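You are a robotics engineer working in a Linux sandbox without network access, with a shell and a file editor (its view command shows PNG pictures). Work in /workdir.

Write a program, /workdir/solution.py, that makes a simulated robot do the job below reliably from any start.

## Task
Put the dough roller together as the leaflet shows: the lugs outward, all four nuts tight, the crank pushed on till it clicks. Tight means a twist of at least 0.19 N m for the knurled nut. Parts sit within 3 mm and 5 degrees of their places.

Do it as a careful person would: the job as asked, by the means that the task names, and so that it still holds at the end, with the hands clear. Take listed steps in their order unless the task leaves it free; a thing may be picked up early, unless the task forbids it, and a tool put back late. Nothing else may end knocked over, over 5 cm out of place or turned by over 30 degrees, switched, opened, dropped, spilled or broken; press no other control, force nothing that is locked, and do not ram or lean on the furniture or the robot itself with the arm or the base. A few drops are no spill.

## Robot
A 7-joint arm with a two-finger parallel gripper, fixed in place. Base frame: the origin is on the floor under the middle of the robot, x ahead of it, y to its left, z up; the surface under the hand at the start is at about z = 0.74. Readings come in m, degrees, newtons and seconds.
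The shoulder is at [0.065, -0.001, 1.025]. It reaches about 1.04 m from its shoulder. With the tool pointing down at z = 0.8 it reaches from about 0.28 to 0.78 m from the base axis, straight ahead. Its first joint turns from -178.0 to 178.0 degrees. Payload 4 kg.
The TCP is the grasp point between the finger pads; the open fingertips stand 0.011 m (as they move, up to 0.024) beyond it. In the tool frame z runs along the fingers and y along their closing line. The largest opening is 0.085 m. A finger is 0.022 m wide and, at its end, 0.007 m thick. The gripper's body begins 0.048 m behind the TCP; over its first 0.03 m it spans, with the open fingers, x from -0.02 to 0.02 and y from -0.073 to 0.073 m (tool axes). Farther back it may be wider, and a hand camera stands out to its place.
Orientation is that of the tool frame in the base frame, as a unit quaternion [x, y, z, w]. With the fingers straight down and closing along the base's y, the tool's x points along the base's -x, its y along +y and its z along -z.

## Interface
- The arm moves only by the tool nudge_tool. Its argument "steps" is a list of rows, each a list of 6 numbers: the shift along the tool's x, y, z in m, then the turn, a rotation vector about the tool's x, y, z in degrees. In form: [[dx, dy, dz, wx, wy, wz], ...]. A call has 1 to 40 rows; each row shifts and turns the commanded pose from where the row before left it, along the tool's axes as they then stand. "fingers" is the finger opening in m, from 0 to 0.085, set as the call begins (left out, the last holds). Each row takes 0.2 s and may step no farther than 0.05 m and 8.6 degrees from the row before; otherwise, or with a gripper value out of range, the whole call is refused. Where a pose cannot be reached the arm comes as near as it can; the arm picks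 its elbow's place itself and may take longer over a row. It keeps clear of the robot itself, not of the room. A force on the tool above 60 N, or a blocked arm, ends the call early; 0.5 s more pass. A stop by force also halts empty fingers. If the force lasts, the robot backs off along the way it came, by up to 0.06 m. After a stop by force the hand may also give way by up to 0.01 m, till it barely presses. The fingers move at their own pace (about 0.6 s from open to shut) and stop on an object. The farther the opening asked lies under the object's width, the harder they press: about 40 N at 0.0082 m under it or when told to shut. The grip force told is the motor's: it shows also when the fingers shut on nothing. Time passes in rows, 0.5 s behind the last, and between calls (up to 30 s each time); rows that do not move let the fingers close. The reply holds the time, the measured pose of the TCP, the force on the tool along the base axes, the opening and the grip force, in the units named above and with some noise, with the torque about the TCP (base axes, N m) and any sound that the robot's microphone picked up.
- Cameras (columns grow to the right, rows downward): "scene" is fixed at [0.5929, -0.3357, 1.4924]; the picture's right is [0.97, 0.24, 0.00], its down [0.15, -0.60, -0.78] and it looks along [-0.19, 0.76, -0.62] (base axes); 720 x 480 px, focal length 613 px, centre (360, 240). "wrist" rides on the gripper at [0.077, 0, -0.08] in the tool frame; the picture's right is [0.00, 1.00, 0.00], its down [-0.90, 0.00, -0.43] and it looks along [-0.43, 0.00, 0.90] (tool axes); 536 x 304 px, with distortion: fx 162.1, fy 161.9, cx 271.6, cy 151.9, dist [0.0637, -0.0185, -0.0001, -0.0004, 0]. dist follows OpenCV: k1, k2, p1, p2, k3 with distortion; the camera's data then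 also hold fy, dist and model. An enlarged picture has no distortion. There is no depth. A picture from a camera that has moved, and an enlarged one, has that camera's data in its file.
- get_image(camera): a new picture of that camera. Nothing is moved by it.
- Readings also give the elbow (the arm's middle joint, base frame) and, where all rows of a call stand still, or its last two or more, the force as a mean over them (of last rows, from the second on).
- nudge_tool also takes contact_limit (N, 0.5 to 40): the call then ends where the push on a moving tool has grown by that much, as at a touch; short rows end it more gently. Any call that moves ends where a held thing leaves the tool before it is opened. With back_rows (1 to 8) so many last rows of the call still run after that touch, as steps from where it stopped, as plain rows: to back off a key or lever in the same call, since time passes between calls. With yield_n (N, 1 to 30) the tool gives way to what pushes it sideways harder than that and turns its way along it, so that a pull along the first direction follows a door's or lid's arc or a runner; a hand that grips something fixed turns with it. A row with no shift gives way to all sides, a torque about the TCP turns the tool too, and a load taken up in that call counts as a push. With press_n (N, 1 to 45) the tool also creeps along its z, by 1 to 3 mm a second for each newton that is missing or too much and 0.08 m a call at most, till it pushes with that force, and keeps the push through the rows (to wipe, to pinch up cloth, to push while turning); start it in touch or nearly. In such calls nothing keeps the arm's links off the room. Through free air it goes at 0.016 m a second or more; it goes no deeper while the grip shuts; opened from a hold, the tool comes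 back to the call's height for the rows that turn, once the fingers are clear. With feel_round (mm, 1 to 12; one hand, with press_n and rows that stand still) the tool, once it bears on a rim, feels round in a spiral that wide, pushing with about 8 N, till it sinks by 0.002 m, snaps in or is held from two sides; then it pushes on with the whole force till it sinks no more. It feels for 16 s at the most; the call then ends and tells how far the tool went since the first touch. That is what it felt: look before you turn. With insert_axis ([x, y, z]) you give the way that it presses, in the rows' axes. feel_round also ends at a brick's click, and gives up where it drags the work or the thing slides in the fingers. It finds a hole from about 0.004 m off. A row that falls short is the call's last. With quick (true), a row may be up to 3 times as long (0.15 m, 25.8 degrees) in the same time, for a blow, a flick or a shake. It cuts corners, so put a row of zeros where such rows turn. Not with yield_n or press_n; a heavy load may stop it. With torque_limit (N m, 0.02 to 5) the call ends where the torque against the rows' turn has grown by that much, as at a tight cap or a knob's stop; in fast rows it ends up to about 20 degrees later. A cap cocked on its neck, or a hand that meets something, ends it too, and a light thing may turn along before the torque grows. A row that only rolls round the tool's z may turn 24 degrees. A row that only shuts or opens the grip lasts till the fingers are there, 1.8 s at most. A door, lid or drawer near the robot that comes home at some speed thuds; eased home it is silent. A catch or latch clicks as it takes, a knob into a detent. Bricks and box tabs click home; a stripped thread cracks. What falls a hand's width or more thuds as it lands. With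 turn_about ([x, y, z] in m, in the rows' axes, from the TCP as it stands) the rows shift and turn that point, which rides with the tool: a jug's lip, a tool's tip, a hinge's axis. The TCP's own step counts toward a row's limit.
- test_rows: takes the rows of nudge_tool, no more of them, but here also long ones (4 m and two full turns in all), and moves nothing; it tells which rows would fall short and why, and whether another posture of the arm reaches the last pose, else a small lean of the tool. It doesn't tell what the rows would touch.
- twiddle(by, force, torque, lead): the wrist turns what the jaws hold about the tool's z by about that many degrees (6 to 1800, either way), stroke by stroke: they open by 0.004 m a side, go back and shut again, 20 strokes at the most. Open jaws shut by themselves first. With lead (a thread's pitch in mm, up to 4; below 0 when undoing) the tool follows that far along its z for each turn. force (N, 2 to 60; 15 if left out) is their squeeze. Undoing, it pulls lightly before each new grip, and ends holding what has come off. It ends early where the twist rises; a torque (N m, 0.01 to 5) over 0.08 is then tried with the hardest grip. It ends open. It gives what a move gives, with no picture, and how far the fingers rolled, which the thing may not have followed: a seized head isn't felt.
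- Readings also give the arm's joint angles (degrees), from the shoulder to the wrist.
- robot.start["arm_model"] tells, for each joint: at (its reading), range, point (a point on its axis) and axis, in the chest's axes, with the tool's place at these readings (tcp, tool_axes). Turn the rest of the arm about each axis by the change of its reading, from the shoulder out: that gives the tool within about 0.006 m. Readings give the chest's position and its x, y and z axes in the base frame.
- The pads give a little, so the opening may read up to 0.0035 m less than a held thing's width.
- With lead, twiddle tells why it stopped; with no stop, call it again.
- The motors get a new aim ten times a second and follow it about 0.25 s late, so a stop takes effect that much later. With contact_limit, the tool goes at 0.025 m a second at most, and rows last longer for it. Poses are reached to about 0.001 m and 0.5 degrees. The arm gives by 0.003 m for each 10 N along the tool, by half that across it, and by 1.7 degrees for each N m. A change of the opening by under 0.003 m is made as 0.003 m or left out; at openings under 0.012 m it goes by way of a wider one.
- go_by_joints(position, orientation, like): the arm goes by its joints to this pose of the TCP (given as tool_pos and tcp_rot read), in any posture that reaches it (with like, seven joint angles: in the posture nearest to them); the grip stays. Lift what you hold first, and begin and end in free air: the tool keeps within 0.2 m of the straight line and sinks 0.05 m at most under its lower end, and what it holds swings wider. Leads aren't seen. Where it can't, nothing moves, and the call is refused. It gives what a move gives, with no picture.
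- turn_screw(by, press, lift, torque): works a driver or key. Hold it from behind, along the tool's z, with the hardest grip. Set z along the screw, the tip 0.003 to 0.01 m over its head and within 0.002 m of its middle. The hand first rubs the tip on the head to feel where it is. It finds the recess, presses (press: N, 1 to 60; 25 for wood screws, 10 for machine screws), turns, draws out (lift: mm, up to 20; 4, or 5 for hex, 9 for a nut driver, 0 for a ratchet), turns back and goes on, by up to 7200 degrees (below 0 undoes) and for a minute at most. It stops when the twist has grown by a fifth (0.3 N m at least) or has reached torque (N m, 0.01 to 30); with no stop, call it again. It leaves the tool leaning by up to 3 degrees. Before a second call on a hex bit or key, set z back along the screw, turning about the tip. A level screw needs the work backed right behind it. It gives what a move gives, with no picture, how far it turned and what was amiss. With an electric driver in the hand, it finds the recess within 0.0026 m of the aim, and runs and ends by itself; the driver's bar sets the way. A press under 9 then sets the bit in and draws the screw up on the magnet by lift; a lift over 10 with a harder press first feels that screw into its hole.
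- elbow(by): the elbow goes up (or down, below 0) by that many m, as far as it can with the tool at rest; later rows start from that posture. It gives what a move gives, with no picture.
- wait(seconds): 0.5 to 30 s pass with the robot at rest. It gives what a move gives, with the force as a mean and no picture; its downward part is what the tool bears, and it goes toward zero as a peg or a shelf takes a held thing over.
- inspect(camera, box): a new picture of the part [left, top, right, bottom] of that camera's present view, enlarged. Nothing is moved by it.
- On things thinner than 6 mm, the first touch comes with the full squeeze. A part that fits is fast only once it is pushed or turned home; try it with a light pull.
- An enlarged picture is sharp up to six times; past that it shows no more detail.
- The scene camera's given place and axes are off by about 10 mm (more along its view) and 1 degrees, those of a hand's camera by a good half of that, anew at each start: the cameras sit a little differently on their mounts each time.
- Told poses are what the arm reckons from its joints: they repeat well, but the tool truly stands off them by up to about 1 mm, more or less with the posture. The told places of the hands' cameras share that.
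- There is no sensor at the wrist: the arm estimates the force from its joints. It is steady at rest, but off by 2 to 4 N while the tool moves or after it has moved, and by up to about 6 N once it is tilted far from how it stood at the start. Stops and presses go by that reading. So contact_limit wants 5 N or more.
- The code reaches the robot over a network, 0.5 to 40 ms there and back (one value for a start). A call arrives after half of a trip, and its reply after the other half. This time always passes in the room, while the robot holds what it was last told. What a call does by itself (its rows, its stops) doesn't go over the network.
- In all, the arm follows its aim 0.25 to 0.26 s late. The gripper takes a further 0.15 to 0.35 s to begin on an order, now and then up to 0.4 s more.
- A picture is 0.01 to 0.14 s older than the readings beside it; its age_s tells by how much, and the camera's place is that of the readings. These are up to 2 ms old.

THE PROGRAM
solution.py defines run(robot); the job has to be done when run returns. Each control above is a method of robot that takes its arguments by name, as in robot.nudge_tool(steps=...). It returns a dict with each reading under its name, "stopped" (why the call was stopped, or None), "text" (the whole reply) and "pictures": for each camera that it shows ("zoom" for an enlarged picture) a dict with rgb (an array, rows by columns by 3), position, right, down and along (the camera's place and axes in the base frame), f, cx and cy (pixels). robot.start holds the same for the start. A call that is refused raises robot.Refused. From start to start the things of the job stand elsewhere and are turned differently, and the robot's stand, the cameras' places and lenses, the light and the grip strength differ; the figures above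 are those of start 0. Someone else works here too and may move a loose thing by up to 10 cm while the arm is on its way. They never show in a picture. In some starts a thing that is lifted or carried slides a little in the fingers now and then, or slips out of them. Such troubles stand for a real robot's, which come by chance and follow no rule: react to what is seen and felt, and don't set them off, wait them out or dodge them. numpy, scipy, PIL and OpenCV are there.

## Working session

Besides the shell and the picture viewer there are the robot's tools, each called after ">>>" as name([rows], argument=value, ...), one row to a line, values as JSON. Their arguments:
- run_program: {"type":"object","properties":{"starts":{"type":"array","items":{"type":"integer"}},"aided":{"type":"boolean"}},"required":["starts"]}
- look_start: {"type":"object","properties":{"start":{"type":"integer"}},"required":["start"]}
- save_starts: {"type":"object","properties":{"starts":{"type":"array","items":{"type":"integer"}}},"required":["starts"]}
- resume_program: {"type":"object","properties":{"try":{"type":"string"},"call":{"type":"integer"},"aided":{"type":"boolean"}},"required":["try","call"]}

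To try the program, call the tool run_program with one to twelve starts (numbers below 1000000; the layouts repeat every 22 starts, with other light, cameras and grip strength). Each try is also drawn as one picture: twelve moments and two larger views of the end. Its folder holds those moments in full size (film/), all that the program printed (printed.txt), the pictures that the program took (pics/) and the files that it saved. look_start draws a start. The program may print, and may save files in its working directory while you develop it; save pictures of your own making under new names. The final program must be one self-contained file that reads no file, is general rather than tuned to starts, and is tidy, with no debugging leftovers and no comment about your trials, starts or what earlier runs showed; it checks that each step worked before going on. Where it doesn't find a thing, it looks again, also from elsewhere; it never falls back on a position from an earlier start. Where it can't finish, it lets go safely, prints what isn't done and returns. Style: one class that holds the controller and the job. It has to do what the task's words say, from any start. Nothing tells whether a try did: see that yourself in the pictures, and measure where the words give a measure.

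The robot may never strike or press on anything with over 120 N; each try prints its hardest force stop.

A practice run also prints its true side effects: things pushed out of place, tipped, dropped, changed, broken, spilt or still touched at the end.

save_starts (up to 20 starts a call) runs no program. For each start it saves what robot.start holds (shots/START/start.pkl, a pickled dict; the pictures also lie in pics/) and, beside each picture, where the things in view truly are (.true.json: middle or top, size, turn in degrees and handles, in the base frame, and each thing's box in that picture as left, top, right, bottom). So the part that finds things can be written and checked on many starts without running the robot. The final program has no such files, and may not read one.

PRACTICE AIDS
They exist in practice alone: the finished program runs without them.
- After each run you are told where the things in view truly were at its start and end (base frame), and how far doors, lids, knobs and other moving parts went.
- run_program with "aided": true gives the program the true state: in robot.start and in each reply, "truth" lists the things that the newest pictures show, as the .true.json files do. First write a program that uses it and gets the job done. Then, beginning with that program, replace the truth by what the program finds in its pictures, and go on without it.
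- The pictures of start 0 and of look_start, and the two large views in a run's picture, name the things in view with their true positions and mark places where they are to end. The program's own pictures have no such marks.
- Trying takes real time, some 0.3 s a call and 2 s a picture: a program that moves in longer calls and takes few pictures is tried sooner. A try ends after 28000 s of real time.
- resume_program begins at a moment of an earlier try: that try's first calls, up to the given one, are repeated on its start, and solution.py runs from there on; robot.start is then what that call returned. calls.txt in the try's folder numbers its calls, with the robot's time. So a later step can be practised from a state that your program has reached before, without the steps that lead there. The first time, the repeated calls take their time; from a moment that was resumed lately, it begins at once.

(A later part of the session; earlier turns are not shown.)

```bash
cd /workdir && wc -l src/*.py && grep -n "sight_lying\|fit_lying" -r src dev/hooks.py
```

```text
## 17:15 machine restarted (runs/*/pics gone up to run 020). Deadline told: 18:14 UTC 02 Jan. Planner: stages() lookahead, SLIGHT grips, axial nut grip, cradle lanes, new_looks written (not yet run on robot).
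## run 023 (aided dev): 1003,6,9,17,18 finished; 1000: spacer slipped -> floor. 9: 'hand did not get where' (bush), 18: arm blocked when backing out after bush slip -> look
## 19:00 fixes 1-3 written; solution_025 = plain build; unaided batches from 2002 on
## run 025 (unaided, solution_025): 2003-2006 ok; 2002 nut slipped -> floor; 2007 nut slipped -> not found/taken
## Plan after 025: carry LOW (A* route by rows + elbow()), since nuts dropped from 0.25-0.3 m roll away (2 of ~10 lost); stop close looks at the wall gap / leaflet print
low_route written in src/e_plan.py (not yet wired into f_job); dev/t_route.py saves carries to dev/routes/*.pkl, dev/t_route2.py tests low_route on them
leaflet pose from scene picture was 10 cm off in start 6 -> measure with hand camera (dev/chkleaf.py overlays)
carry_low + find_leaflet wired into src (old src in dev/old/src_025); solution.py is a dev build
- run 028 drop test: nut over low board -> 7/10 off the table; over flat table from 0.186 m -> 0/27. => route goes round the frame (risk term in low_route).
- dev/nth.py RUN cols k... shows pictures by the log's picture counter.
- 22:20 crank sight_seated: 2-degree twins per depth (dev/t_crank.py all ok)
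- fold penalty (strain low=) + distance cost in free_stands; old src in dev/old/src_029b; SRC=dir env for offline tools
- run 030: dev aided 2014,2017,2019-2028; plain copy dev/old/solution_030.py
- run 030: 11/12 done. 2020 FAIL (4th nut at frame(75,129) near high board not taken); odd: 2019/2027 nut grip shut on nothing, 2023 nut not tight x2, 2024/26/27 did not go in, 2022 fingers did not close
    22 src/a_head.py
   198 src/b_geom.py
   129 src/c_models.py
   370 src/d_vision.py
   315 src/e_plan.py
   988 src/f_job.py
  2022 total
src/d_vision.py:218:def fit_lying(shape, pose, views, reaches, askew=False):
src/d_vision.py:243:    (_, mark), (other, other_mark) = (fit_lying(shape_of(kind), guess, views, np.array([3, 2, 1, 0.6]) * MM, askew)
src/d_vision.py:270:            fits.append(fit_lying(shape, guess, views, reaches, askew))
src/f_job.py:562:            pose, mark = max((fit_lying(shape_of("cradle"), under @ shift(0, side * CRADLE_LANE * MM), [view],
src/f_job.py:626:    def sight_lying(self, part):
src/f_job.py:631:        pose, mark = fit_lying(part.shape, part.pose, [view], np.array([4, 3, 2, 1, 0.6]) * MM)
src/f_job.py:739:        there = self.sight_lying(part)
dev/hooks.py:62:_fl=fit_lying
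dev/hooks.py:63:def fit_lying(*a,**k):
dev/hooks.py:91:    _p('sight_lying',r,_S.lmarks,_inframe(part.pose),_vs_truth(part)); _overlay(_S.views[0],[(part.shape,part.pose)],'lying')
dev/hooks.py:92:_wrap('sight_lying',_sl,lambda *a:setattr(_S,'lmarks',[]))
dev/hooks.py:119:_wrap('sight_lying',None,lambda self,part:setattr(_S,'pre',(part.kind,part.pose)))
dev/hooks.py:120:_wrap('sight_lying',lambda self,r,part:_S.states[_S.pics].update(call=('lying',_S.pre)))
```

```bash
cd /workdir && cat src/f_job.py | sed -n 1,420p
```

```text
# ---------------------------------------------------------------- the job

STEPS = ("bush", "driving roller", "spacer", "idle roller", "pressure block", "bridge", "nut", "crank")
# Patches of colour that may be parts: colour, least and most area, kinds.
PATCHES = (("pale", 2.5e-3, 2.5e-2, tuple(ROLLERS)), ("pale", 2e-4, 4e-3, ("spacer",)),
           ("green", 2.5e-4, 4e-3, ("bridge", "crank")), ("brass", 2e-4, 3e-3, ("bush",)),
           ("red", 2e-4, 3e-3, ("pressure block",)), ("black", 1.3e-4, 1.6e-3, ("nut",)))
# Spots to look at in a search, in the frame's axes.
STATIONS = ((-0.3, -0.03), (0.28, -0.03), (0.12, 0.22), (0.0, -0.17), (-0.14, 0.17), (0.36, 0.2), (-0.42, -0.16),
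            (0.36, -0.17))
# Ways in which a part may have slid in the fingers (mm, mm, degrees).
SLIDES = [(across, along, pitch) for across, along in ((0, 0), (0, 6), (-6, 2), (6, 2)) for pitch in (-14, 0, 14)]
CRUISE = 0.33  # the height over the table at which the hand travels
AMPLE = 6 * MM  # room enough round the hand
SURE = 0.45  # the least mark of a fit that counts as a part
PITCH, THREAD = 1 * MM, 6.4 * MM  # a nut's travel for each turn, and in all
TIGHT = 0.19  # N m


def thing(kind, pose, askew=False):
    return Record(kind=kind, shape=shape_of(kind), pose=pose, askew=askew, regrips=0)


def doubt(kinds):
    """How far the middle of a part may lie from that of its patch of colour."""
    return 0.06 if kinds[0] in ROLLERS or "crank" in kinds else 0.025


def place_for(pose, entry=0.025 * UP, cost=0.0, seat=None, turning=False, steady=True):
    """Where a part may be let go, the way in (backward from there), and the seat in which it then ends."""
    return Record(pose=pose, entry=entry, cost=cost, seat=seat, turning=turning, steady=steady)


class DoughRollerJob:
    """Controller and job. A step that goes wrong raises RuntimeError; the part is then tried anew."""

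    def __init__(self, robot):
        self.robot = robot
        self.arm = measure_arm(robot.start)
        self.frame, self.fixed, self.loose, self.held = None, [], [], None
        self.ground = []  # spots where the table is known to be
        self.way = []  # the tool poses by which the hand gets back up into free air
        self.put = None  # the plan for the seat last aimed at
        self.mishap = None  # where a part was lost
        self.bad_grips, self.unfound, self.clicked = [], set(), False
        self.read(robot.start)
        self.lens = robot.start["pictures"]["wrist"]
        self.camera = inverse(self.tool) @ make_view(self.lens).told
        self.mount = np.eye(4)
        self.table, self.table_colour = 0.74, None

    # ------------------------------------------------------------ moving

    def read(self, reply):
        """Takes in the readings of a call; tells why the call stopped early, if it did."""
        self.reply = reply
        for line in reply["text"].splitlines():
            if line.startswith("heard"):
                self.clicked = "pop" not in line and (self.clicked or "snap" in line or "click" in line)
        self.tool = shift(*reply["tool_pos"])
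        self.tool[:3, :3] = Rotation.from_quat(reply["tcp_rot"]).as_matrix()
        self.aim = self.tool
        if self.held and reply["opening"] / MM < self.held.grip.least - 6:
            part, self.held = self.held, None
            self.mishap = self.tool[:3, 3] * (1, 1, 0) + self.table * UP
            if self.put and gap(self.tool, self.put.loaded[1])[0] > 0.1:
                self.put = None
            self.set_fingers(part.grip.width)
            raise RuntimeError(f"the {part.kind} has left the fingers")
        return reply["stopped"]

    def follow(self, poses, step=0.03, **options):
        """Moves the tool through these poses; tells why it stopped early, if it did.

        Rows count from the commanded pose, which is not told: aim is a running guess at it.
        """
        path = [self.aim]
        for pose in poses:
            path += between(path[-1], pose, step)
        moves = [inverse(a) @ b for a, b in zip(path, path[1:])]
        rows = [[*map(float, move[:3, 3]), *map(float, np.degrees(rotation_vector(move)))] for move in moves]
        for first in range(0, len(rows), 40):
            stop = self.read(self.robot.nudge_tool(steps=rows[first:first + 40], **options))
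            if stop:
                return stop
        distance, angle = gap(path[-1], self.tool)
        if distance < 0.003 and angle < 1.5:
            self.aim = blend(path[-1], self.tool, 0.45)
        return None

    def move(self, poses, step=0.03, **options):
        """Moves through free air, and checks that the tool got there."""
        stop = self.follow(poses, step, **options)
        distance, angle = gap(self.tool, poses[-1])
        if distance > (0.003 if stop else 0.01) or angle > 4:
            raise RuntimeError(f"the hand did not get where it was to go ({stop})")

    def set_fingers(self, opening):
        aim = self.aim
        self.read(self.robot.nudge_tool(steps=[[0.0] * 6], fingers=float(min(opening, 85) * MM)))
        self.aim = aim

    def leave(self):
        """Goes up the rest of the way that the hand is on."""
        if len(self.way) > 1:
            ahead = 1 + int(np.argmin([min(gap(pose, self.tool)[0] for pose in between(a, b, 0.003))
                                       for a, b in zip(self.way, self.way[1:])]))
            if ahead == 1 and gap(self.tool, self.way[1])[0] > 0.004:
                self.move([self.way[1]], 0.01)
            if len(self.way) > 2:
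                self.move(self.way[max(ahead, 2):])
        self.way = []

    def back_out(self):
        """Gets the hand into free air after a mishap: by the way it came, or else straight up."""
        for attempt in range(4):
            try:
                if attempt >= 2:
                    self.way, rise = [], max(0.0, self.table + CRUISE - self.tool[2, 3])
                    self.follow([shift(z=rise) @ self.tool], contact_limit=15)
                return self.leave()
            except (RuntimeError, self.robot.Refused) as trouble:
                print(f"backing out: {trouble}")

    def hop(self, pose, joints, halvings=3):
        """Goes to a pose by the joints; where that is refused, by way of the posture halfway there."""
        try:
            return self.read(self.robot.go_by_joints(
                position=pose[:3, 3].tolist(), orientation=Rotation.from_matrix(pose[:3, :3]).as_quat().tolist(),
                like=joints.tolist()))
        except self.robot.Refused:
            if not halvings:
                return self.follow([pose])
        middle = (joints + self.reply["joint angles"]) / 2
        while middle[1] > -30 and tool_at(self.arm, middle)[2, 3] < self.table + CRUISE:
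            middle[1] -= 2
        return self.hop(tool_at(self.arm, middle), middle, halvings - 1) or self.hop(pose, joints, halvings - 1)

    def fly(self, way):
        """Goes to the top of a way."""
        self.leave()
        top, joints = way[-1], posture(self.arm, way[-1])
        if np.abs(joints - self.reply["joint angles"]).max() > 5:
            stop = self.hop(top, joints)
            if stop or gap(self.tool, top)[0] > 0.03:
                raise RuntimeError(f"the arm did not get across ({stop})")

    def descend(self, way, until=1):
        """Goes down a way, to its last stretch."""
        self.way = way
        if len(way) > until:
            self.move(way[until:][::-1])

    def carry_low(self, way):
        """Brings the held part to a way near over the table, so that it cannot fall far; tells if it found a route."""
        part = self.held
        bodies = [(hand_shape(round(part.grip.width)), np.eye(4)), (part.shape, inverse(part.grip.pose))]
        route = low_route(self.arm, self.tool, way[2], bodies, self.obstacles(), self.table + LOW + 0.025 * part.askew,
                          partial(peril, self.frame.pose, ConvexHull(np.array(self.ground)).equations))
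        if route is None:
            return False
        try:
            for first in range(0, len(route), 10):
                self.move(route[first:first + 10])
                if abs(self.reply["joint angles"][2]) > 8:
                    self.read(self.robot.elbow(by=0.1))
        finally:
            up = self.plan_way(self.tool, [[]], part.grip.width)
            self.way = up.poses if up else route + way[3:]
        return True

    def go_before(self, way):
        """Goes to the beginning of a way's last stretch, from anywhere."""
        distance, angle = gap(self.tool, way[1])
        if distance < 0.02 and angle < 15 or self.held and self.way and self.carry_low(way):
            self.way = way
            self.move([way[1]], 0.004)
        else:
            self.fly(way)
            self.descend(way)

    def settle(self, pose, back):
        """Comes to a pose again and again from a little way back, till the joints' friction is made up for."""
        for _ in range(5):
            self.move([shift(*back * 0.006) @ pose, pose], 0.002)
            miss = self.tool[:3, 3] - pose[:3, 3]
            if np.linalg.norm(np.cross(miss, back)) < 0.35 * MM and gap(self.tool, pose)[1] < 0.35:
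                break

    # ------------------------------------------------------------ planning

    def obstacles(self, but=None):
        return [(item.shape, item.pose) for item in self.fixed + self.loose if item is not but]

    def plan_way(self, tool, choices, opening, but=None, load=None, beside=None):
        """The roomiest way up from a tool pose that begins with one of these choices of legs.

        load rides on the tool and must be clear after the first leg; beside stays where it is.
        """
        hand, obstacles = hand_shape(round(opening)), self.obstacles(but)
        best = None
        for legs in choices:
            poses = way_up(self.arm, tool, legs, self.table + CRUISE)
            if poses is None or lowest(hand, tool) < self.table + MM:
                continue
            if beside and room_along(self.arm, poses[:3], [(hand, np.eye(4))], [beside], MM) < min(
                    0.4 * MM, clearance(hand, tool, [beside]) - 0.2 * MM):
                continue
            room = room_along(self.arm, poses, [(hand, np.eye(4))], obstacles, AMPLE)
            if room < (0.1 * MM if self.held else MM) or (best and room <= best.room):
                continue
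            if load and room_along(self.arm, poses[1:], [load], obstacles, 2 * MM) < MM:
                continue
            best = Record(poses=poses, room=room, cost=1.2 * ((AMPLE - room) / MM) ** 2)
            if room >= AMPLE:
                break
        return best

    def plan_call(self, part, grip, place, slacks, lift=None, retreat=None):
        """The ways of the empty and of the loaded hand to a part that lies, or is to lie, at place.

        slacks are by how much the empty fingers may be wider than the part (mm), the preferred first;
        lift and retreat prescribe the first legs of the loaded and of the empty hand.
        """
        tool = place @ grip.pose
        back = -tool[:3, 2]
        taken = part is self.held
        if not taken and clearance(hand_shape(round(grip.width + 4)), tool, [(part.shape, place)], 2 * MM) < 1.5 * MM:
            return None
        lifts = [lift] if lift else [[0.04 * UP], [0.012 * UP, 0.12 * back], [0.09 * UP]]
        retreats = [retreat] if retreat else [[0.055 * back], [0.055 * UP], [0.055 * back, 0.08 * back]]
        loaded = self.plan_way(tool, lifts, grip.width, part, load=(part.shape, inverse(grip.pose)))
        for slack in slacks if loaded else ():
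            empty = self.plan_way(tool, retreats, grip.width + slack, part, beside=(part.shape, place))
            if empty:
                return Record(place=place, grip=grip, tool=tool, loaded=loaded.poses, empty=empty.poses,
                              opening=grip.width + slack, cost=max(loaded.cost, empty.cost) + slacks[0] - slack)
        return None

    def room_for(self, part, grip):
        """How much room the hand has where it takes hold of a lying part."""
        return clearance(hand_shape(round(grip.width + 6)), part.pose @ grip.pose, self.obstacles(part), AMPLE)

    def reluctance(self, tool, low=False):
        """The cost of taking hold with the tool in this pose: more, where a grip like it has failed."""
        gaps = [gap(tool, other) for other in self.bad_grips]
        return strain(self.arm, tool, low=low) + 25 * sum(distance < 0.005 and angle < 12 for distance, angle in gaps)

    def effort(self, place, grip):
        tool = place.pose @ grip.pose
        rise = rise_for(grip.width, tool, self.table)
        if rise == np.inf:
            return rise
        return strain(self.arm, tool, place.turning, place.seat is None) + place.cost + 2 * rise / MM

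    def plan_put(self, part, grip, goal, bound=np.inf):
        """The best way to bring a part in this grip to one of the goal's places."""
        best = None
        costs = [self.effort(place, grip) for place in goal]
        for rank, k in enumerate(np.argsort(costs)):
            if costs[k] >= bound - 1 or rank > (5 if best else 12):
                break
            rise = rise_for(grip.width, goal[k].pose @ grip.pose, self.table)
            call = self.plan_call(part, grip, shift(z=rise) @ goal[k].pose, (6,), [goal[k].entry])
            if call and call.cost + costs[k] < bound:
                best, call.goal = call, goal[k]
                bound = best.cost = call.cost + costs[k]
        return best

    def plan_carry(self, part, goal, bound=np.inf):
        """The best grip for taking a lying part to the goal."""
        best = None
        final = goal[0].seat is not None
        grips = [grip for grip in grips_for(part.kind, part.pose, self.table, part.askew) if grip.fits or not final]
        near = [grip.cost + 8 * grip.skew * final + self.reluctance(part.pose @ grip.pose, True) for grip in grips]
        far = [min(self.effort(place, grip) for place in goal) if cost < np.inf else np.inf
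               for grip, cost in zip(grips, near)]
        patience = 400
        for k in np.argsort(np.add(near, far)):
            if near[k] + far[k] >= bound or patience < 0:
                break
            if not best and self.room_for(part, grips[k]) < MM:
                continue
            patience -= 1
            pick = self.plan_call(part, grips[k], part.pose, (12, 6))
            if pick:
                cost = near[k] + pick.cost
                put = self.plan_put(part, grips[k], goal, bound - cost)
                if put:
                    best = Record(part=part, grip=grips[k], pick=pick, goal=goal, final=final, cost=cost + put.cost)
                    bound, patience = best.cost - 3, max(30, 4 * best.cost)
        return best

    def seat_goal(self, kind, pose, entry):
        """The places in which a part counts as seated; if need be, a block slides the last bit by itself."""
        entry = self.frame.pose[:3, :3] @ np.array(entry) * MM
        seats = [self.frame.pose @ pose @ twin for twin in twins(kind)]
        return [place_for(shift(z=short) @ seat, entry - short * UP, short and 35 + short / MM, seat, kind == "nut")
                for seat in seats for short in ((0, 0.007, 0.014) if kind in ("bush", "spacer") else (0,))]

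    def free_stands(self, part):
        """Roomy places on the table, among those where things have been seen standing, each turned every way."""
        hull = ConvexHull(np.array(self.ground)).equations
        grid = np.array([(x, y, 0) for x in np.arange(-0.5, 0.5, 0.025) for y in np.arange(-0.3, 0.3, 0.025)])
        spots = carry(self.frame.pose, grid)
        spots = spots[(spots[:, :2] @ hull[:, :2].T + hull[:, 2]).max(1) < 0.01 - 0.5 * part.shape.radius]
        room = np.min([np.linalg.norm(spots[:, None, :2] - carry(pose, shape.probes[::3])[None, :, :2], axis=2).min(1)
                       - (0.04 if shape.high[2] > 0.1 else 0) for shape, pose in self.obstacles(part)], axis=0)
        room -= part.shape.radius
        reach = np.linalg.norm(spots[:, :2] - self.arm.shoulder[:2], axis=1)
        way = np.linalg.norm(spots[:, :2] - part.pose[:2, 3], axis=1)
        costs = 60 * abs(reach - 0.5) + 400 * np.maximum(0, 0.05 - room) + 12 * way
        chosen = []
        for k in np.argsort(costs):
            if room[k] > 0 and all(np.linalg.norm(spots[k] - other) > 0.07 for other, _ in chosen):
                chosen.append((spots[k], costs[k]))
        return [(shift(*spot) @ turn("z", yaw), cost) for spot, cost in chosen[:5] for yaw in range(0, 360, 20)]

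    def rest_goal(self, part):
        """Where to set a part down in any of its rests, or else turned as it is; a roller goes into the cradle."""
        if part.kind in ROLLERS:
            others = [(item.shape, item.pose) for item in self.loose if item is not part]
            lanes = [item.pose @ shift(0, side * CRADLE_LANE * MM, CRADLE_AXIS * MM) @ turn("z", yaw)
                     for item in self.fixed if item.kind == "cradle" for side in (-1, 1) for yaw in (0, 180)]
            return [place_for(lane @ twin, cost=300) for lane in lanes
                    if clearance(part.shape, lane, others) > 0 for twin in twins(part.kind)]
        now = self.tool @ inverse(part.grip.pose) if part is self.held else part.pose
        return [place_for(stand @ rest, cost=cost + 300 + 30 * rank, steady=False)
                for stand, cost in self.free_stands(part)
                for rank, rest in enumerate(rests(part.kind) + [grounded(part.shape, now)])]

    def stages(self, part, stands, rest, onward):
        """The places in one rest from which a part can be taken on by one of these (grip, cost)."""
        places, obstacles = [], self.obstacles(part)
        for stand, cost in stands:
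            ranked = sorted((strain(self.arm, stand @ rest @ grip.pose, low=True) + more, k)
                            for k, (grip, more) in enumerate(onward))
            for total, k in ranked[:4]:
                grip = onward[k][0]
                if total < np.inf and clearance(hand_shape(round(grip.width + 12)), stand @ rest @ grip.pose,
                                                obstacles) > AMPLE:
                    places.append(place_for(stand @ rest, cost=cost + total))
                    break
        return places

    def regrip_goals(self, part, seat):
        """Where to set a part down for a new grip: upright, so that it can go on to its seat; or turned halfway."""
        upright, *others = rests(part.kind)
        stands, table = self.free_stands(part), shift(z=self.table)
        options = [grip for grip in grips_for(part.kind, table @ upright, self.table) if grip.fits]
        hopes = [grip.cost + 8 * grip.skew + min(self.effort(place, grip) for place in seat) for grip in options]
        finals = []
        for k in np.argsort(hopes):
            if hopes[k] >= min([cost + 8 for _, cost in finals], default=np.inf) or len(finals) > 30:
                break
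            put = self.plan_put(part, options[k], seat)
            if put:
                finals.append((options[k], options[k].cost + 8 * options[k].skew + put.cost))
        halfway = []
        for rest in others if part.pose[2, 2] < 0.9 else ():
            onward = [(grip, grip.cost + 200) for grip in grips_for(part.kind, table @ rest, self.table)
                      if rise_for(grip.width, table @ upright @ grip.pose, self.table) < np.inf]
            halfway += self.stages(part, stands, rest, onward)
        return [goal for goal in (self.stages(part, stands, upright, finals), halfway) if goal]

    def plan_rescue(self, part):
        """The roomiest grip, however slight, on a part in a tight place, to get it out and set it down in the open."""
        obstacles, goal = self.obstacles(part), self.rest_goal(part)
        grips = [grip for grip in grips_for(part.kind, part.pose, self.table, askew=True, anyhow=True)
                 if self.reluctance(part.pose @ grip.pose) < 25]
        rooms = [self.room_for(part, grip) / MM for grip in grips]
        order = np.argsort([0.2 * grip.cost - room for grip, room in zip(grips, rooms)])
        grips = [grips[k] for k in order if rooms[k] > 1] if goal else []
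        for wriggling, grip in [(False, grip) for grip in grips[:300]] + [(True, grip) for grip in grips[:20]]:
            legs = wriggle(self.arm, part, grip, obstacles) if wriggling else None
            pick = (legs or not wriggling) and self.plan_call(part, grip, part.pose, (6,), legs, legs)
            if pick and self.plan_put(part, grip, goal):
                return Record(part=part, grip=grip, pick=pick, goal=goal, final=False, cost=pick.cost)
        return None

    def choose(self, kind, seat):
        """A near part of a kind and its grip: straight to the seat if that goes well, else to a new grip."""
        parts = sorted((part for part in self.loose if part.kind == kind),
                       key=lambda part: gap(part.pose, seat[0].pose)[0])
        best = None
        for part in parts:
            best = self.plan_carry(part, seat, best.cost - 8 if best else np.inf) or best
        if best is None or best.cost > 40 and not any(part.regrips for part in parts):
            for part in parts:
                for goal in self.regrip_goals(part, seat):
                    plan = self.plan_carry(part, goal, best.cost - 10 if best else np.inf)
                    if plan:
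                        best = plan
                        break
        return best or next(filter(None, (self.plan_rescue(part) for part in parts if not part.regrips)), None)

    # ------------------------------------------------------------ looking

    def picture(self, points=None):
        """A picture of the hand camera; given points, the part that shows them, enlarged."""
        if points is None:
            picture = self.robot.get_image(camera="wrist")["pictures"]["wrist"]
        else:
            seen = carry(inverse(self.tool @ self.camera @ self.mount), points)
            rays = np.clip(seen[:, :2] / np.maximum(seen[:, 2:], 0.02), -1.7, 1.7)
            square = (rays ** 2).sum(1, keepdims=True)
            k1, k2 = self.lens["dist"][:2]
            size = np.array(self.lens["rgb"].shape[1::-1], float)
            pixels = np.clip(rays * (1 + k1 * square + k2 * square ** 2) * self.lens["f"]
                             + (self.lens["cx"], self.lens["cy"]), 0, size)
            half = size / 2 * np.clip((np.ptp(pixels, axis=0) / size).max(), 1 / 5.9, 0.98)
            middle = np.clip((pixels.min(0) + pixels.max(0)) / 2, half, size - half)
            window = np.r_[middle - half, middle + half].tolist()
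            picture = self.robot.inspect(camera="wrist", box=window)["pictures"]["zoom"]
        view = paint(make_view(picture), self.table_colour)
        view.pose, view.tool = view.told @ self.mount, view.told @ inverse(self.camera)
        opening = self.held.grip.width if self.held else self.reply["opening"] / MM
        view.hand = (hand_shape(round(opening), False), view.tool)
```

```bash
cd /workdir && cat src/f_job.py | sed -n 420,990p | head -300
```

```text
        view.hand = (hand_shape(round(opening), False), view.tool)
        view.blockers = [view.hand] + self.obstacles()
        if points is None:
            self.table_colour = view.table
        return view

    def go_and_face(self, point, distance, slopes=(0, 15, 30, 45, -15, -30), bearing=180, spin=0):
        """Points the camera at a point. Bearing (where the camera stands) and spin (where the picture's
        top is) count from the direction away from the robot. Tells whether it got there."""
        outward = heading(point - self.arm.shoulder)
        for slope in slopes:
            along = -(turn("z", outward + bearing) @ turn("y", slope))[:3, 2]
            right = unit(np.cross(along, turn("z", outward + spin)[:3, 0]))
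            camera = shift(*point - distance * along)
            camera[:3, :3] = np.column_stack([right, np.cross(along, right), along])
            tool = camera @ inverse(self.camera)
            free = tool[2, 3] > self.table + 0.24 and np.linalg.norm(tool[:2, 3] - self.arm.shoulder[:2]) > 0.26
            way = free and strain(self.arm, tool) < 30 and self.plan_way(tool, [[]], 85)
            if way:
                try:
                    self.fly(way.poses)
                    self.descend(way.poses, 0)
                    return True
                except (RuntimeError, self.robot.Refused) as trouble:
                    print(f"looking: {trouble}")
                    self.back_out()
        return False

    def spot_frame(self, view):
        """The frame's rough pose in a picture, or None."""
        best = (None, 0.3)
        for middle, area in blobs(view, "green", self.table + 0.06, whole=False)[:3]:
            if area > 3e-3:
                poses = [shift(*middle[:2], self.table) @ turn("z", yaw) for yaw in range(0, 360, 5)]
                best = max(best, locate(shape_of("frame"), [view], poses, 0.13, 0.004)[0], key=lambda fit: fit[1])
        return best[0]

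    def find_frame(self):
        """Finds the frame: in the scene picture, else by looking round with the hand camera."""
        for azimuth in (None, 20, 60, -20, 100, -60):
            if azimuth is None:
                view = paint(make_view(self.robot.get_image(camera="scene")["pictures"]["scene"]))
            elif self.go_and_face(carry(turn("z", azimuth), (0.55, 0, self.table)), 0.48):
                view = self.picture()
            rough = self.spot_frame(view)
            if rough is not None and self.calibrate(rough):
                return
        raise LookupError("the frame was not found")

    def find_leaflet(self):
        """Looks behind the frame for the leaflet, which the hand has to keep clear of."""
        best = (None, 0.2)
        for along in (-0.25, 0, 0.25):
            stand = self.frame.pose @ shift(along, 0.21)
            if best[1] < SURE and self.go_and_face(stand[:3, 3], 0.52, (30, 40, 20)):
                poses = [stand @ shift(x) @ turn("z", yaw) for x in np.arange(-0.16, 0.17, 0.04)
                         for yaw in range(-24, 25, 3)]
                fits = locate(shape_of("leaflet"), [self.picture()], poses, 0.07, 0.005, 6)
                best = max(best, fits[0], key=lambda fit: fit[1])
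        if best[0] is not None:
            self.fixed.append(thing("leaflet", best[0]))

    def calibrate(self, rough):
        """Measures the frame, and how the hand camera sits on its mount, from several sides; tells if it could."""
        shape = shape_of("frame")
        self.go_and_face(carry(rough, shape.middle), 0.36)
        pose = self.spot_frame(self.picture())
        if pose is None:
            return False
        views = []
        for distance, slopes, bearing, spin in ((0.36, (0, 15), 180, 0), (0.36, (35, 25, 15), 110, -30),
                                                (0.3, (5, 15, 25), 200, -100), (0.36, (35, 25, 15), 250, 30),
                                                (0.3, (5, 15, 25), 160, 100), (0.28, (10, 0), 0, 0)):
            if self.go_and_face(carry(pose, shape.middle), distance, slopes, bearing, spin):
                views.append(self.picture(carry(pose, shape.middle + (shape.vertices - shape.middle) * 1.15)))
                views[-1].blockers = [views[-1].hand]

        def place(x, view):
            return pose @ twist(x[:6]), view.told @ twist(x[6:])

        spread = [0.01, 0.01, 0.002, 0.001, 0.001, 0.05] + [0.006] * 3 + [0.012] * 3
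        x, share, _ = fit_edges(shape, views, place, spread, np.array([14, 10, 7, 5, 3, 2, 1, 1]) * MM)
        if share < 0.45:
            return False
        self.frame, self.mount = thing("frame", pose @ twist(x[:6])), twist(x[6:])
        self.fixed.append(self.frame)
        self.table = self.frame.pose[2, 3]
        self.ground = list(carry(self.frame.pose, shape.vertices)[:, :2])
        return True

    def support(self, shape, pose):
        """How far a shape hovers over the table or the things on it; below zero, how far it reaches into them."""
        return min(lowest(shape, pose) - self.table, clearance(shape, pose, self.obstacles()))

    def is_roller(self, kind, pose, views):
        """Whether a roller is of this kind: by its shaft, or where that is hidden, as the only one not yet found."""
        seen = {roller_kind(pose, view) for view in views}
        return kind in seen or seen == {None} and set(self.missing()) & set(ROLLERS) == {kind}

    def recognise(self, kinds, spot, views):
        """Enters the part of one of these kinds that the pictures show near a spot; with one picture, if upright."""
        askew, found = len(views) > 1, []
        for kind in kinds:
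            shape = shape_of(kind)
            fits = locate(shape, views, lying_poses(kind, spot, self.table, not askew), doubt(kinds),
                          0.0015 if kind in ROLLERS else 0.0008, 24 if askew else 3, askew)
            for pose, mark in sorted(fits, key=lambda fit: 30 * askew * abs(self.support(shape, fit[0])) - fit[1]):
                if mark < SURE:
                    continue
                pose = right_way_round(kind, pose, views, askew)
                if (max(in_sight(shape, pose, view) for view in views) > 0.5 and self.support(shape, pose) > -0.005
                        and (kind not in ROLLERS or self.is_roller(kind, pose, views))):
                    found.append((sum(evidence(shape, pose, view, mark) for view in views), thing(kind, pose, askew)))
                    break
        if found:
            self.add(max(found, key=lambda entry: entry[0])[1])

    def picture_for(self, kinds, spot):
        return self.picture(around(spot, doubt(kinds) + max(shape_of(kind).radius for kind in kinds)))

    def look_closely(self, kind, ray):
        """Looks from several sides for a part that lies somewhere along a line of sight, any way up."""
        spot, wide, close = ray[0], [], []
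        for slopes, bearing in (((30, 20), 90), ((30, 20), 270), ((0, 15, 30), 180), ((45, 35), 150), ((45, 35), 210)):
            if len(close) < 3 and self.go_and_face(spot, 0.38, slopes, bearing):
                wide.append(self.picture())
                spot = triangulate(ray, COLOUR_OF[kind], wide)
                close.insert(0, self.picture_for([kind], spot))
        if close:
            self.recognise([kind], spot, close)

    def add(self, part):
        """Enters a part in the list of loose ones; under a roller, looks for the cradle."""
        if any(item.kind == part.kind and gap(item.pose, part.pose)[0] < 0.003 for item in self.loose):
            return
        middle = carry(part.pose, part.shape.middle)
        self.loose = [item for item in self.loose
                      if np.linalg.norm(carry(item.pose, item.shape.middle) - middle) > 0.02] + [part]
        self.ground.append(middle[:2])
        if part.kind in ROLLERS and abs(part.pose[2, 3] - self.table - CRADLE_AXIS * MM) < 0.003:
            view = self.picture(around(middle, 0.17))
            under = shift(*part.pose[:2, 3], self.table) @ turn("z", heading(part.pose[:3, 0]))
            pose, mark = max((fit_lying(shape_of("cradle"), under @ shift(0, side * CRADLE_LANE * MM), [view],
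                                        np.array([3, 2, 1]) * MM) for side in (-1, 1)), key=lambda fit: fit[1])
            if mark > 0.3 or not any(item.kind == "cradle" for item in self.fixed):
                self.fixed = [item for item in self.fixed if item.kind != "cradle"] + [thing("cradle", pose)]

    def scan(self):
        """Brings the list of loose parts up to date with a wide picture, which it gives.

        After a mishap, parts may lie any way up and are left to the closer look of a search.
        """
        view = self.picture()
        self.loose = [part for part in self.loose if not is_missing(part.shape, part.pose, view)]
        for colour, least, most, kinds in PATCHES if self.mishap is None else ():
            tried = []
            while True:
                view.blockers = [view.hand] + self.obstacles()
                spots = [spot for spot, area in blobs(view, colour, self.table + 0.015)
                         if least < area < most and self.within_range(spot, view, tried)]
                if not spots:
                    break
                tried.append(spots[0])
                self.recognise(kinds, spots[0], [self.picture_for(kinds, spots[0])])
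        return view

    def within_range(self, spot, view, tried):
        return (np.linalg.norm(spot - self.frame.pose[:3, 3]) < 0.75 and np.linalg.norm(spot - view.pose[:3, 3]) < 0.62
                and all(np.linalg.norm(spot - other) > 0.025 for other in tried))

    def missing(self):
        """The kinds of which not all parts have been found."""
        known = [item.kind for item in self.fixed + self.loose]
        return [kind for kind in STEPS if known.count(kind) < len(seats_for(kind))]

    def search(self):
        """Looks over the table from one station after another, till no part is missing."""
        self.leave()
        self.set_fingers(85)
        stations = list(carry(self.frame.pose, [(x, y, 0) for x, y in STATIONS]))
        for spin in (0, 80, -80):
            tried = {kind: [] for kind in STEPS}
            for station in stations if self.mishap is None else [self.mishap] + stations:
                if self.missing() and self.go_and_face(station, 0.42, spin=spin):
                    view = self.scan()
                    for kind in self.missing() if self.mishap is not None else ():
                        self.follow_up(kind, view, tried[kind])
            if self.mishap is None:
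                self.mishap = stations[0]
        self.unfound = set(self.missing())
        if not self.unfound:
            self.mishap = None

    def follow_up(self, kind, view, tried):
        """Looks closely at the patches in a wide picture that might be a missing part, the likeliest first."""
        colour, least, most, _ = next(patch for patch in PATCHES if kind in patch[3])
        view.blockers = [view.hand] + self.obstacles()
        middle, eye = self.frame.pose[:3, 3], view.pose[:3, 3]
        spots = [spot for bare, reach in ((0.1, np.inf), (0, 0.3))
                 for spot, area in blobs(view, colour, self.table + 0.01, bare=bare)
                 if 0.5 * least < area < 3 * most and np.linalg.norm(spot - middle) < reach]
        for spot in sorted(spots, key=lambda spot: np.linalg.norm(spot - self.mishap)):
            if kind in self.missing() and self.within_range(spot, view, tried):
                tried.append(spot)
                self.look_closely(kind, np.linspace(spot, spot + (eye - spot) * 0.2 / (eye - spot)[2], 50))

    def sight_lying(self, part):
        """Measures a lying part from close by; tells whether it is still there."""
        middle = carry(part.pose, part.shape.middle)
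        view = self.picture(carry(part.pose, part.shape.vertices) * 1.4 - 0.4 * middle)
        view.blockers = [view.hand] + self.obstacles(part)
        pose, mark = fit_lying(part.shape, part.pose, [view], np.array([4, 3, 2, 1, 0.6]) * MM)
        poses = [shift(*middle) @ turn("z", yaw) @ shift(*-middle) @ part.pose for yaw in range(-12, 13, 4)]
        other, other_mark = locate(part.shape, [view], poses, 0.02, 0.0008, tries=1)[0]
        part.pose = right_way_round(part.kind, other if other_mark > mark + 0.03 else pose, [view])
        return max(mark, other_mark) > 0.35

    def sight_held(self, also=np.zeros((0, 3))):
        """Measures how the held part sits in the fingers, where it may have slid; gives the picture.

        A part that cannot be made out there counts as askew.
        """
        part = self.held
        corners = carry(self.tool @ inverse(part.grip.pose), part.shape.vertices)
        view = self.picture(np.vstack([corners * 1.3 - 0.3 * corners.mean(0), also]))
        pivot = shift(z=(5 + finger_rise(part.grip.width)) * MM)

        def place(x, view):
            return view.tool @ pivot @ twist(x) @ inverse(pivot) @ inverse(part.grip.pose), view.pose

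        near = [0.001, 0.0001, 0.001, 0.0005, 0.02, 0.0005]
        wide = [0.005, 0.0001, 0.005, 0.0005, 0.15, 0.0005]
        x, share, _ = fit_edges(part.shape, [view], place, near, np.array([2, 1.5, 1, 0.5, 0.4]) * MM)
        for across, along, pitch in SLIDES:
            other, other_share, _ = fit_edges(part.shape, [view], place, wide, np.array([4, 2.5, 1.5, 0.8, 0.4]) * MM,
                                              [across * MM, 0, along * MM, 0, np.radians(pitch), 0], most=200)
            if other_share > share + 0.04:
                x, share = other, other_share
        part.askew = share < 0.25
        if not part.askew:
            part.grip.pose = inverse(place(x, view)[0]) @ view.tool
        view.blockers.append((part.shape, view.tool @ inverse(part.grip.pose)))
        return view

    def sight_frame(self, view):
        """The frame's pose as this picture has it."""
        def place(x, view):
            return self.frame.pose @ twist(x), view.pose

        view.blockers = [entry for entry in view.blockers if entry[0] is not self.frame.shape]
        spread = [0.0007] * 3 + [0.001] * 3
        x, _, _ = fit_edges(self.frame.shape, [view], place, spread, np.array([2, 1, 0.6, 0.4]) * MM)
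        return place(x, view)[0]

    def sight_put(self, put):
        """Corrects the tool's pose at the seat by a picture of both the held part and the frame."""
        part = self.held
        mouth = carry(self.tool @ inverse(part.grip.pose), part.shape.middle) - 0.01 * unit(put.goal.entry)
        view = self.sight_held(around(mouth, 0.035))
        put.tool = self.sight_frame(view) @ inverse(self.frame.pose) @ put.place @ part.grip.pose

    def sight_seated(self, kind, put):
        """The part that is in this seat or on its way in, if there is one, and whether it is the wrong way round."""
        shape, seat, back = shape_of(kind), put.goal.seat, unit(put.goal.entry)
        poses = [seat @ turn("x", angle) for angle in (range(0, 360, 2) if kind == "crank" else [0])]
        corners = np.vstack([carry(pose, shape.vertices) for pose in poses])
        view = self.picture(np.vstack([corners, around(corners.mean(0) + 0.005 * back, 0.045)]))
        seen = self.sight_frame(view) @ inverse(self.frame.pose)
        view.blockers = [view.hand] + [(other, seen @ pose) for other, pose in self.obstacles()]
        play, swing = 0.002 if kind in ROLLERS else 0.0003, 0.1 if kind == "crank" else 0.005
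        spread = [play, 0.0003, 0.0003, swing, 0.005, 0.005, 0.002]
        best, least = None, 0.3
        for short in np.arange(0, np.linalg.norm(put.goal.entry), 0.004):
            guess = max((seen @ shift(*back * short) @ pose for pose in poses),
                        key=lambda pose: colour_match(shape, pose, view))

            def place(x, view, guess=guess):
                return shift(*back * x[6]) @ guess @ twist(x[:6]), view.pose

            x, share, count = fit_edges(shape, [view], place, spread, np.array([2.5, 1.5, 1, 0.5]) * MM, most=200)
            mark = np.sqrt(share * colour_match(shape, place(x, view)[0], view)) * count / (count + 10)
            if mark > least:
                best, least = place(x, view)[0], mark + 0.05
        if best is None:
            return None, False
        return thing(kind, inverse(seen) @ best), gap(best, right_way_round(kind, best, [view]))[1] > 90

    # ------------------------------------------------------------ handling

    def grasp(self, part, call):
        """Goes the last stretch down to a part and shuts the fingers on it."""
        grip, way = call.grip, call.empty
        tool = part.pose @ grip.pose
        self.way = [tool, tool @ inverse(way[0]) @ way[1]] + way[2:]
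        self.bad_grips.append(tool)
        self.move([self.way[1]])
        if self.follow([tool], 0.005, contact_limit=8):
            self.move([tool], 0.002, contact_limit=8)
        self.set_fingers(0)
        if not grip.least - 4 < self.reply["opening"] / MM < grip.width + 2:
```

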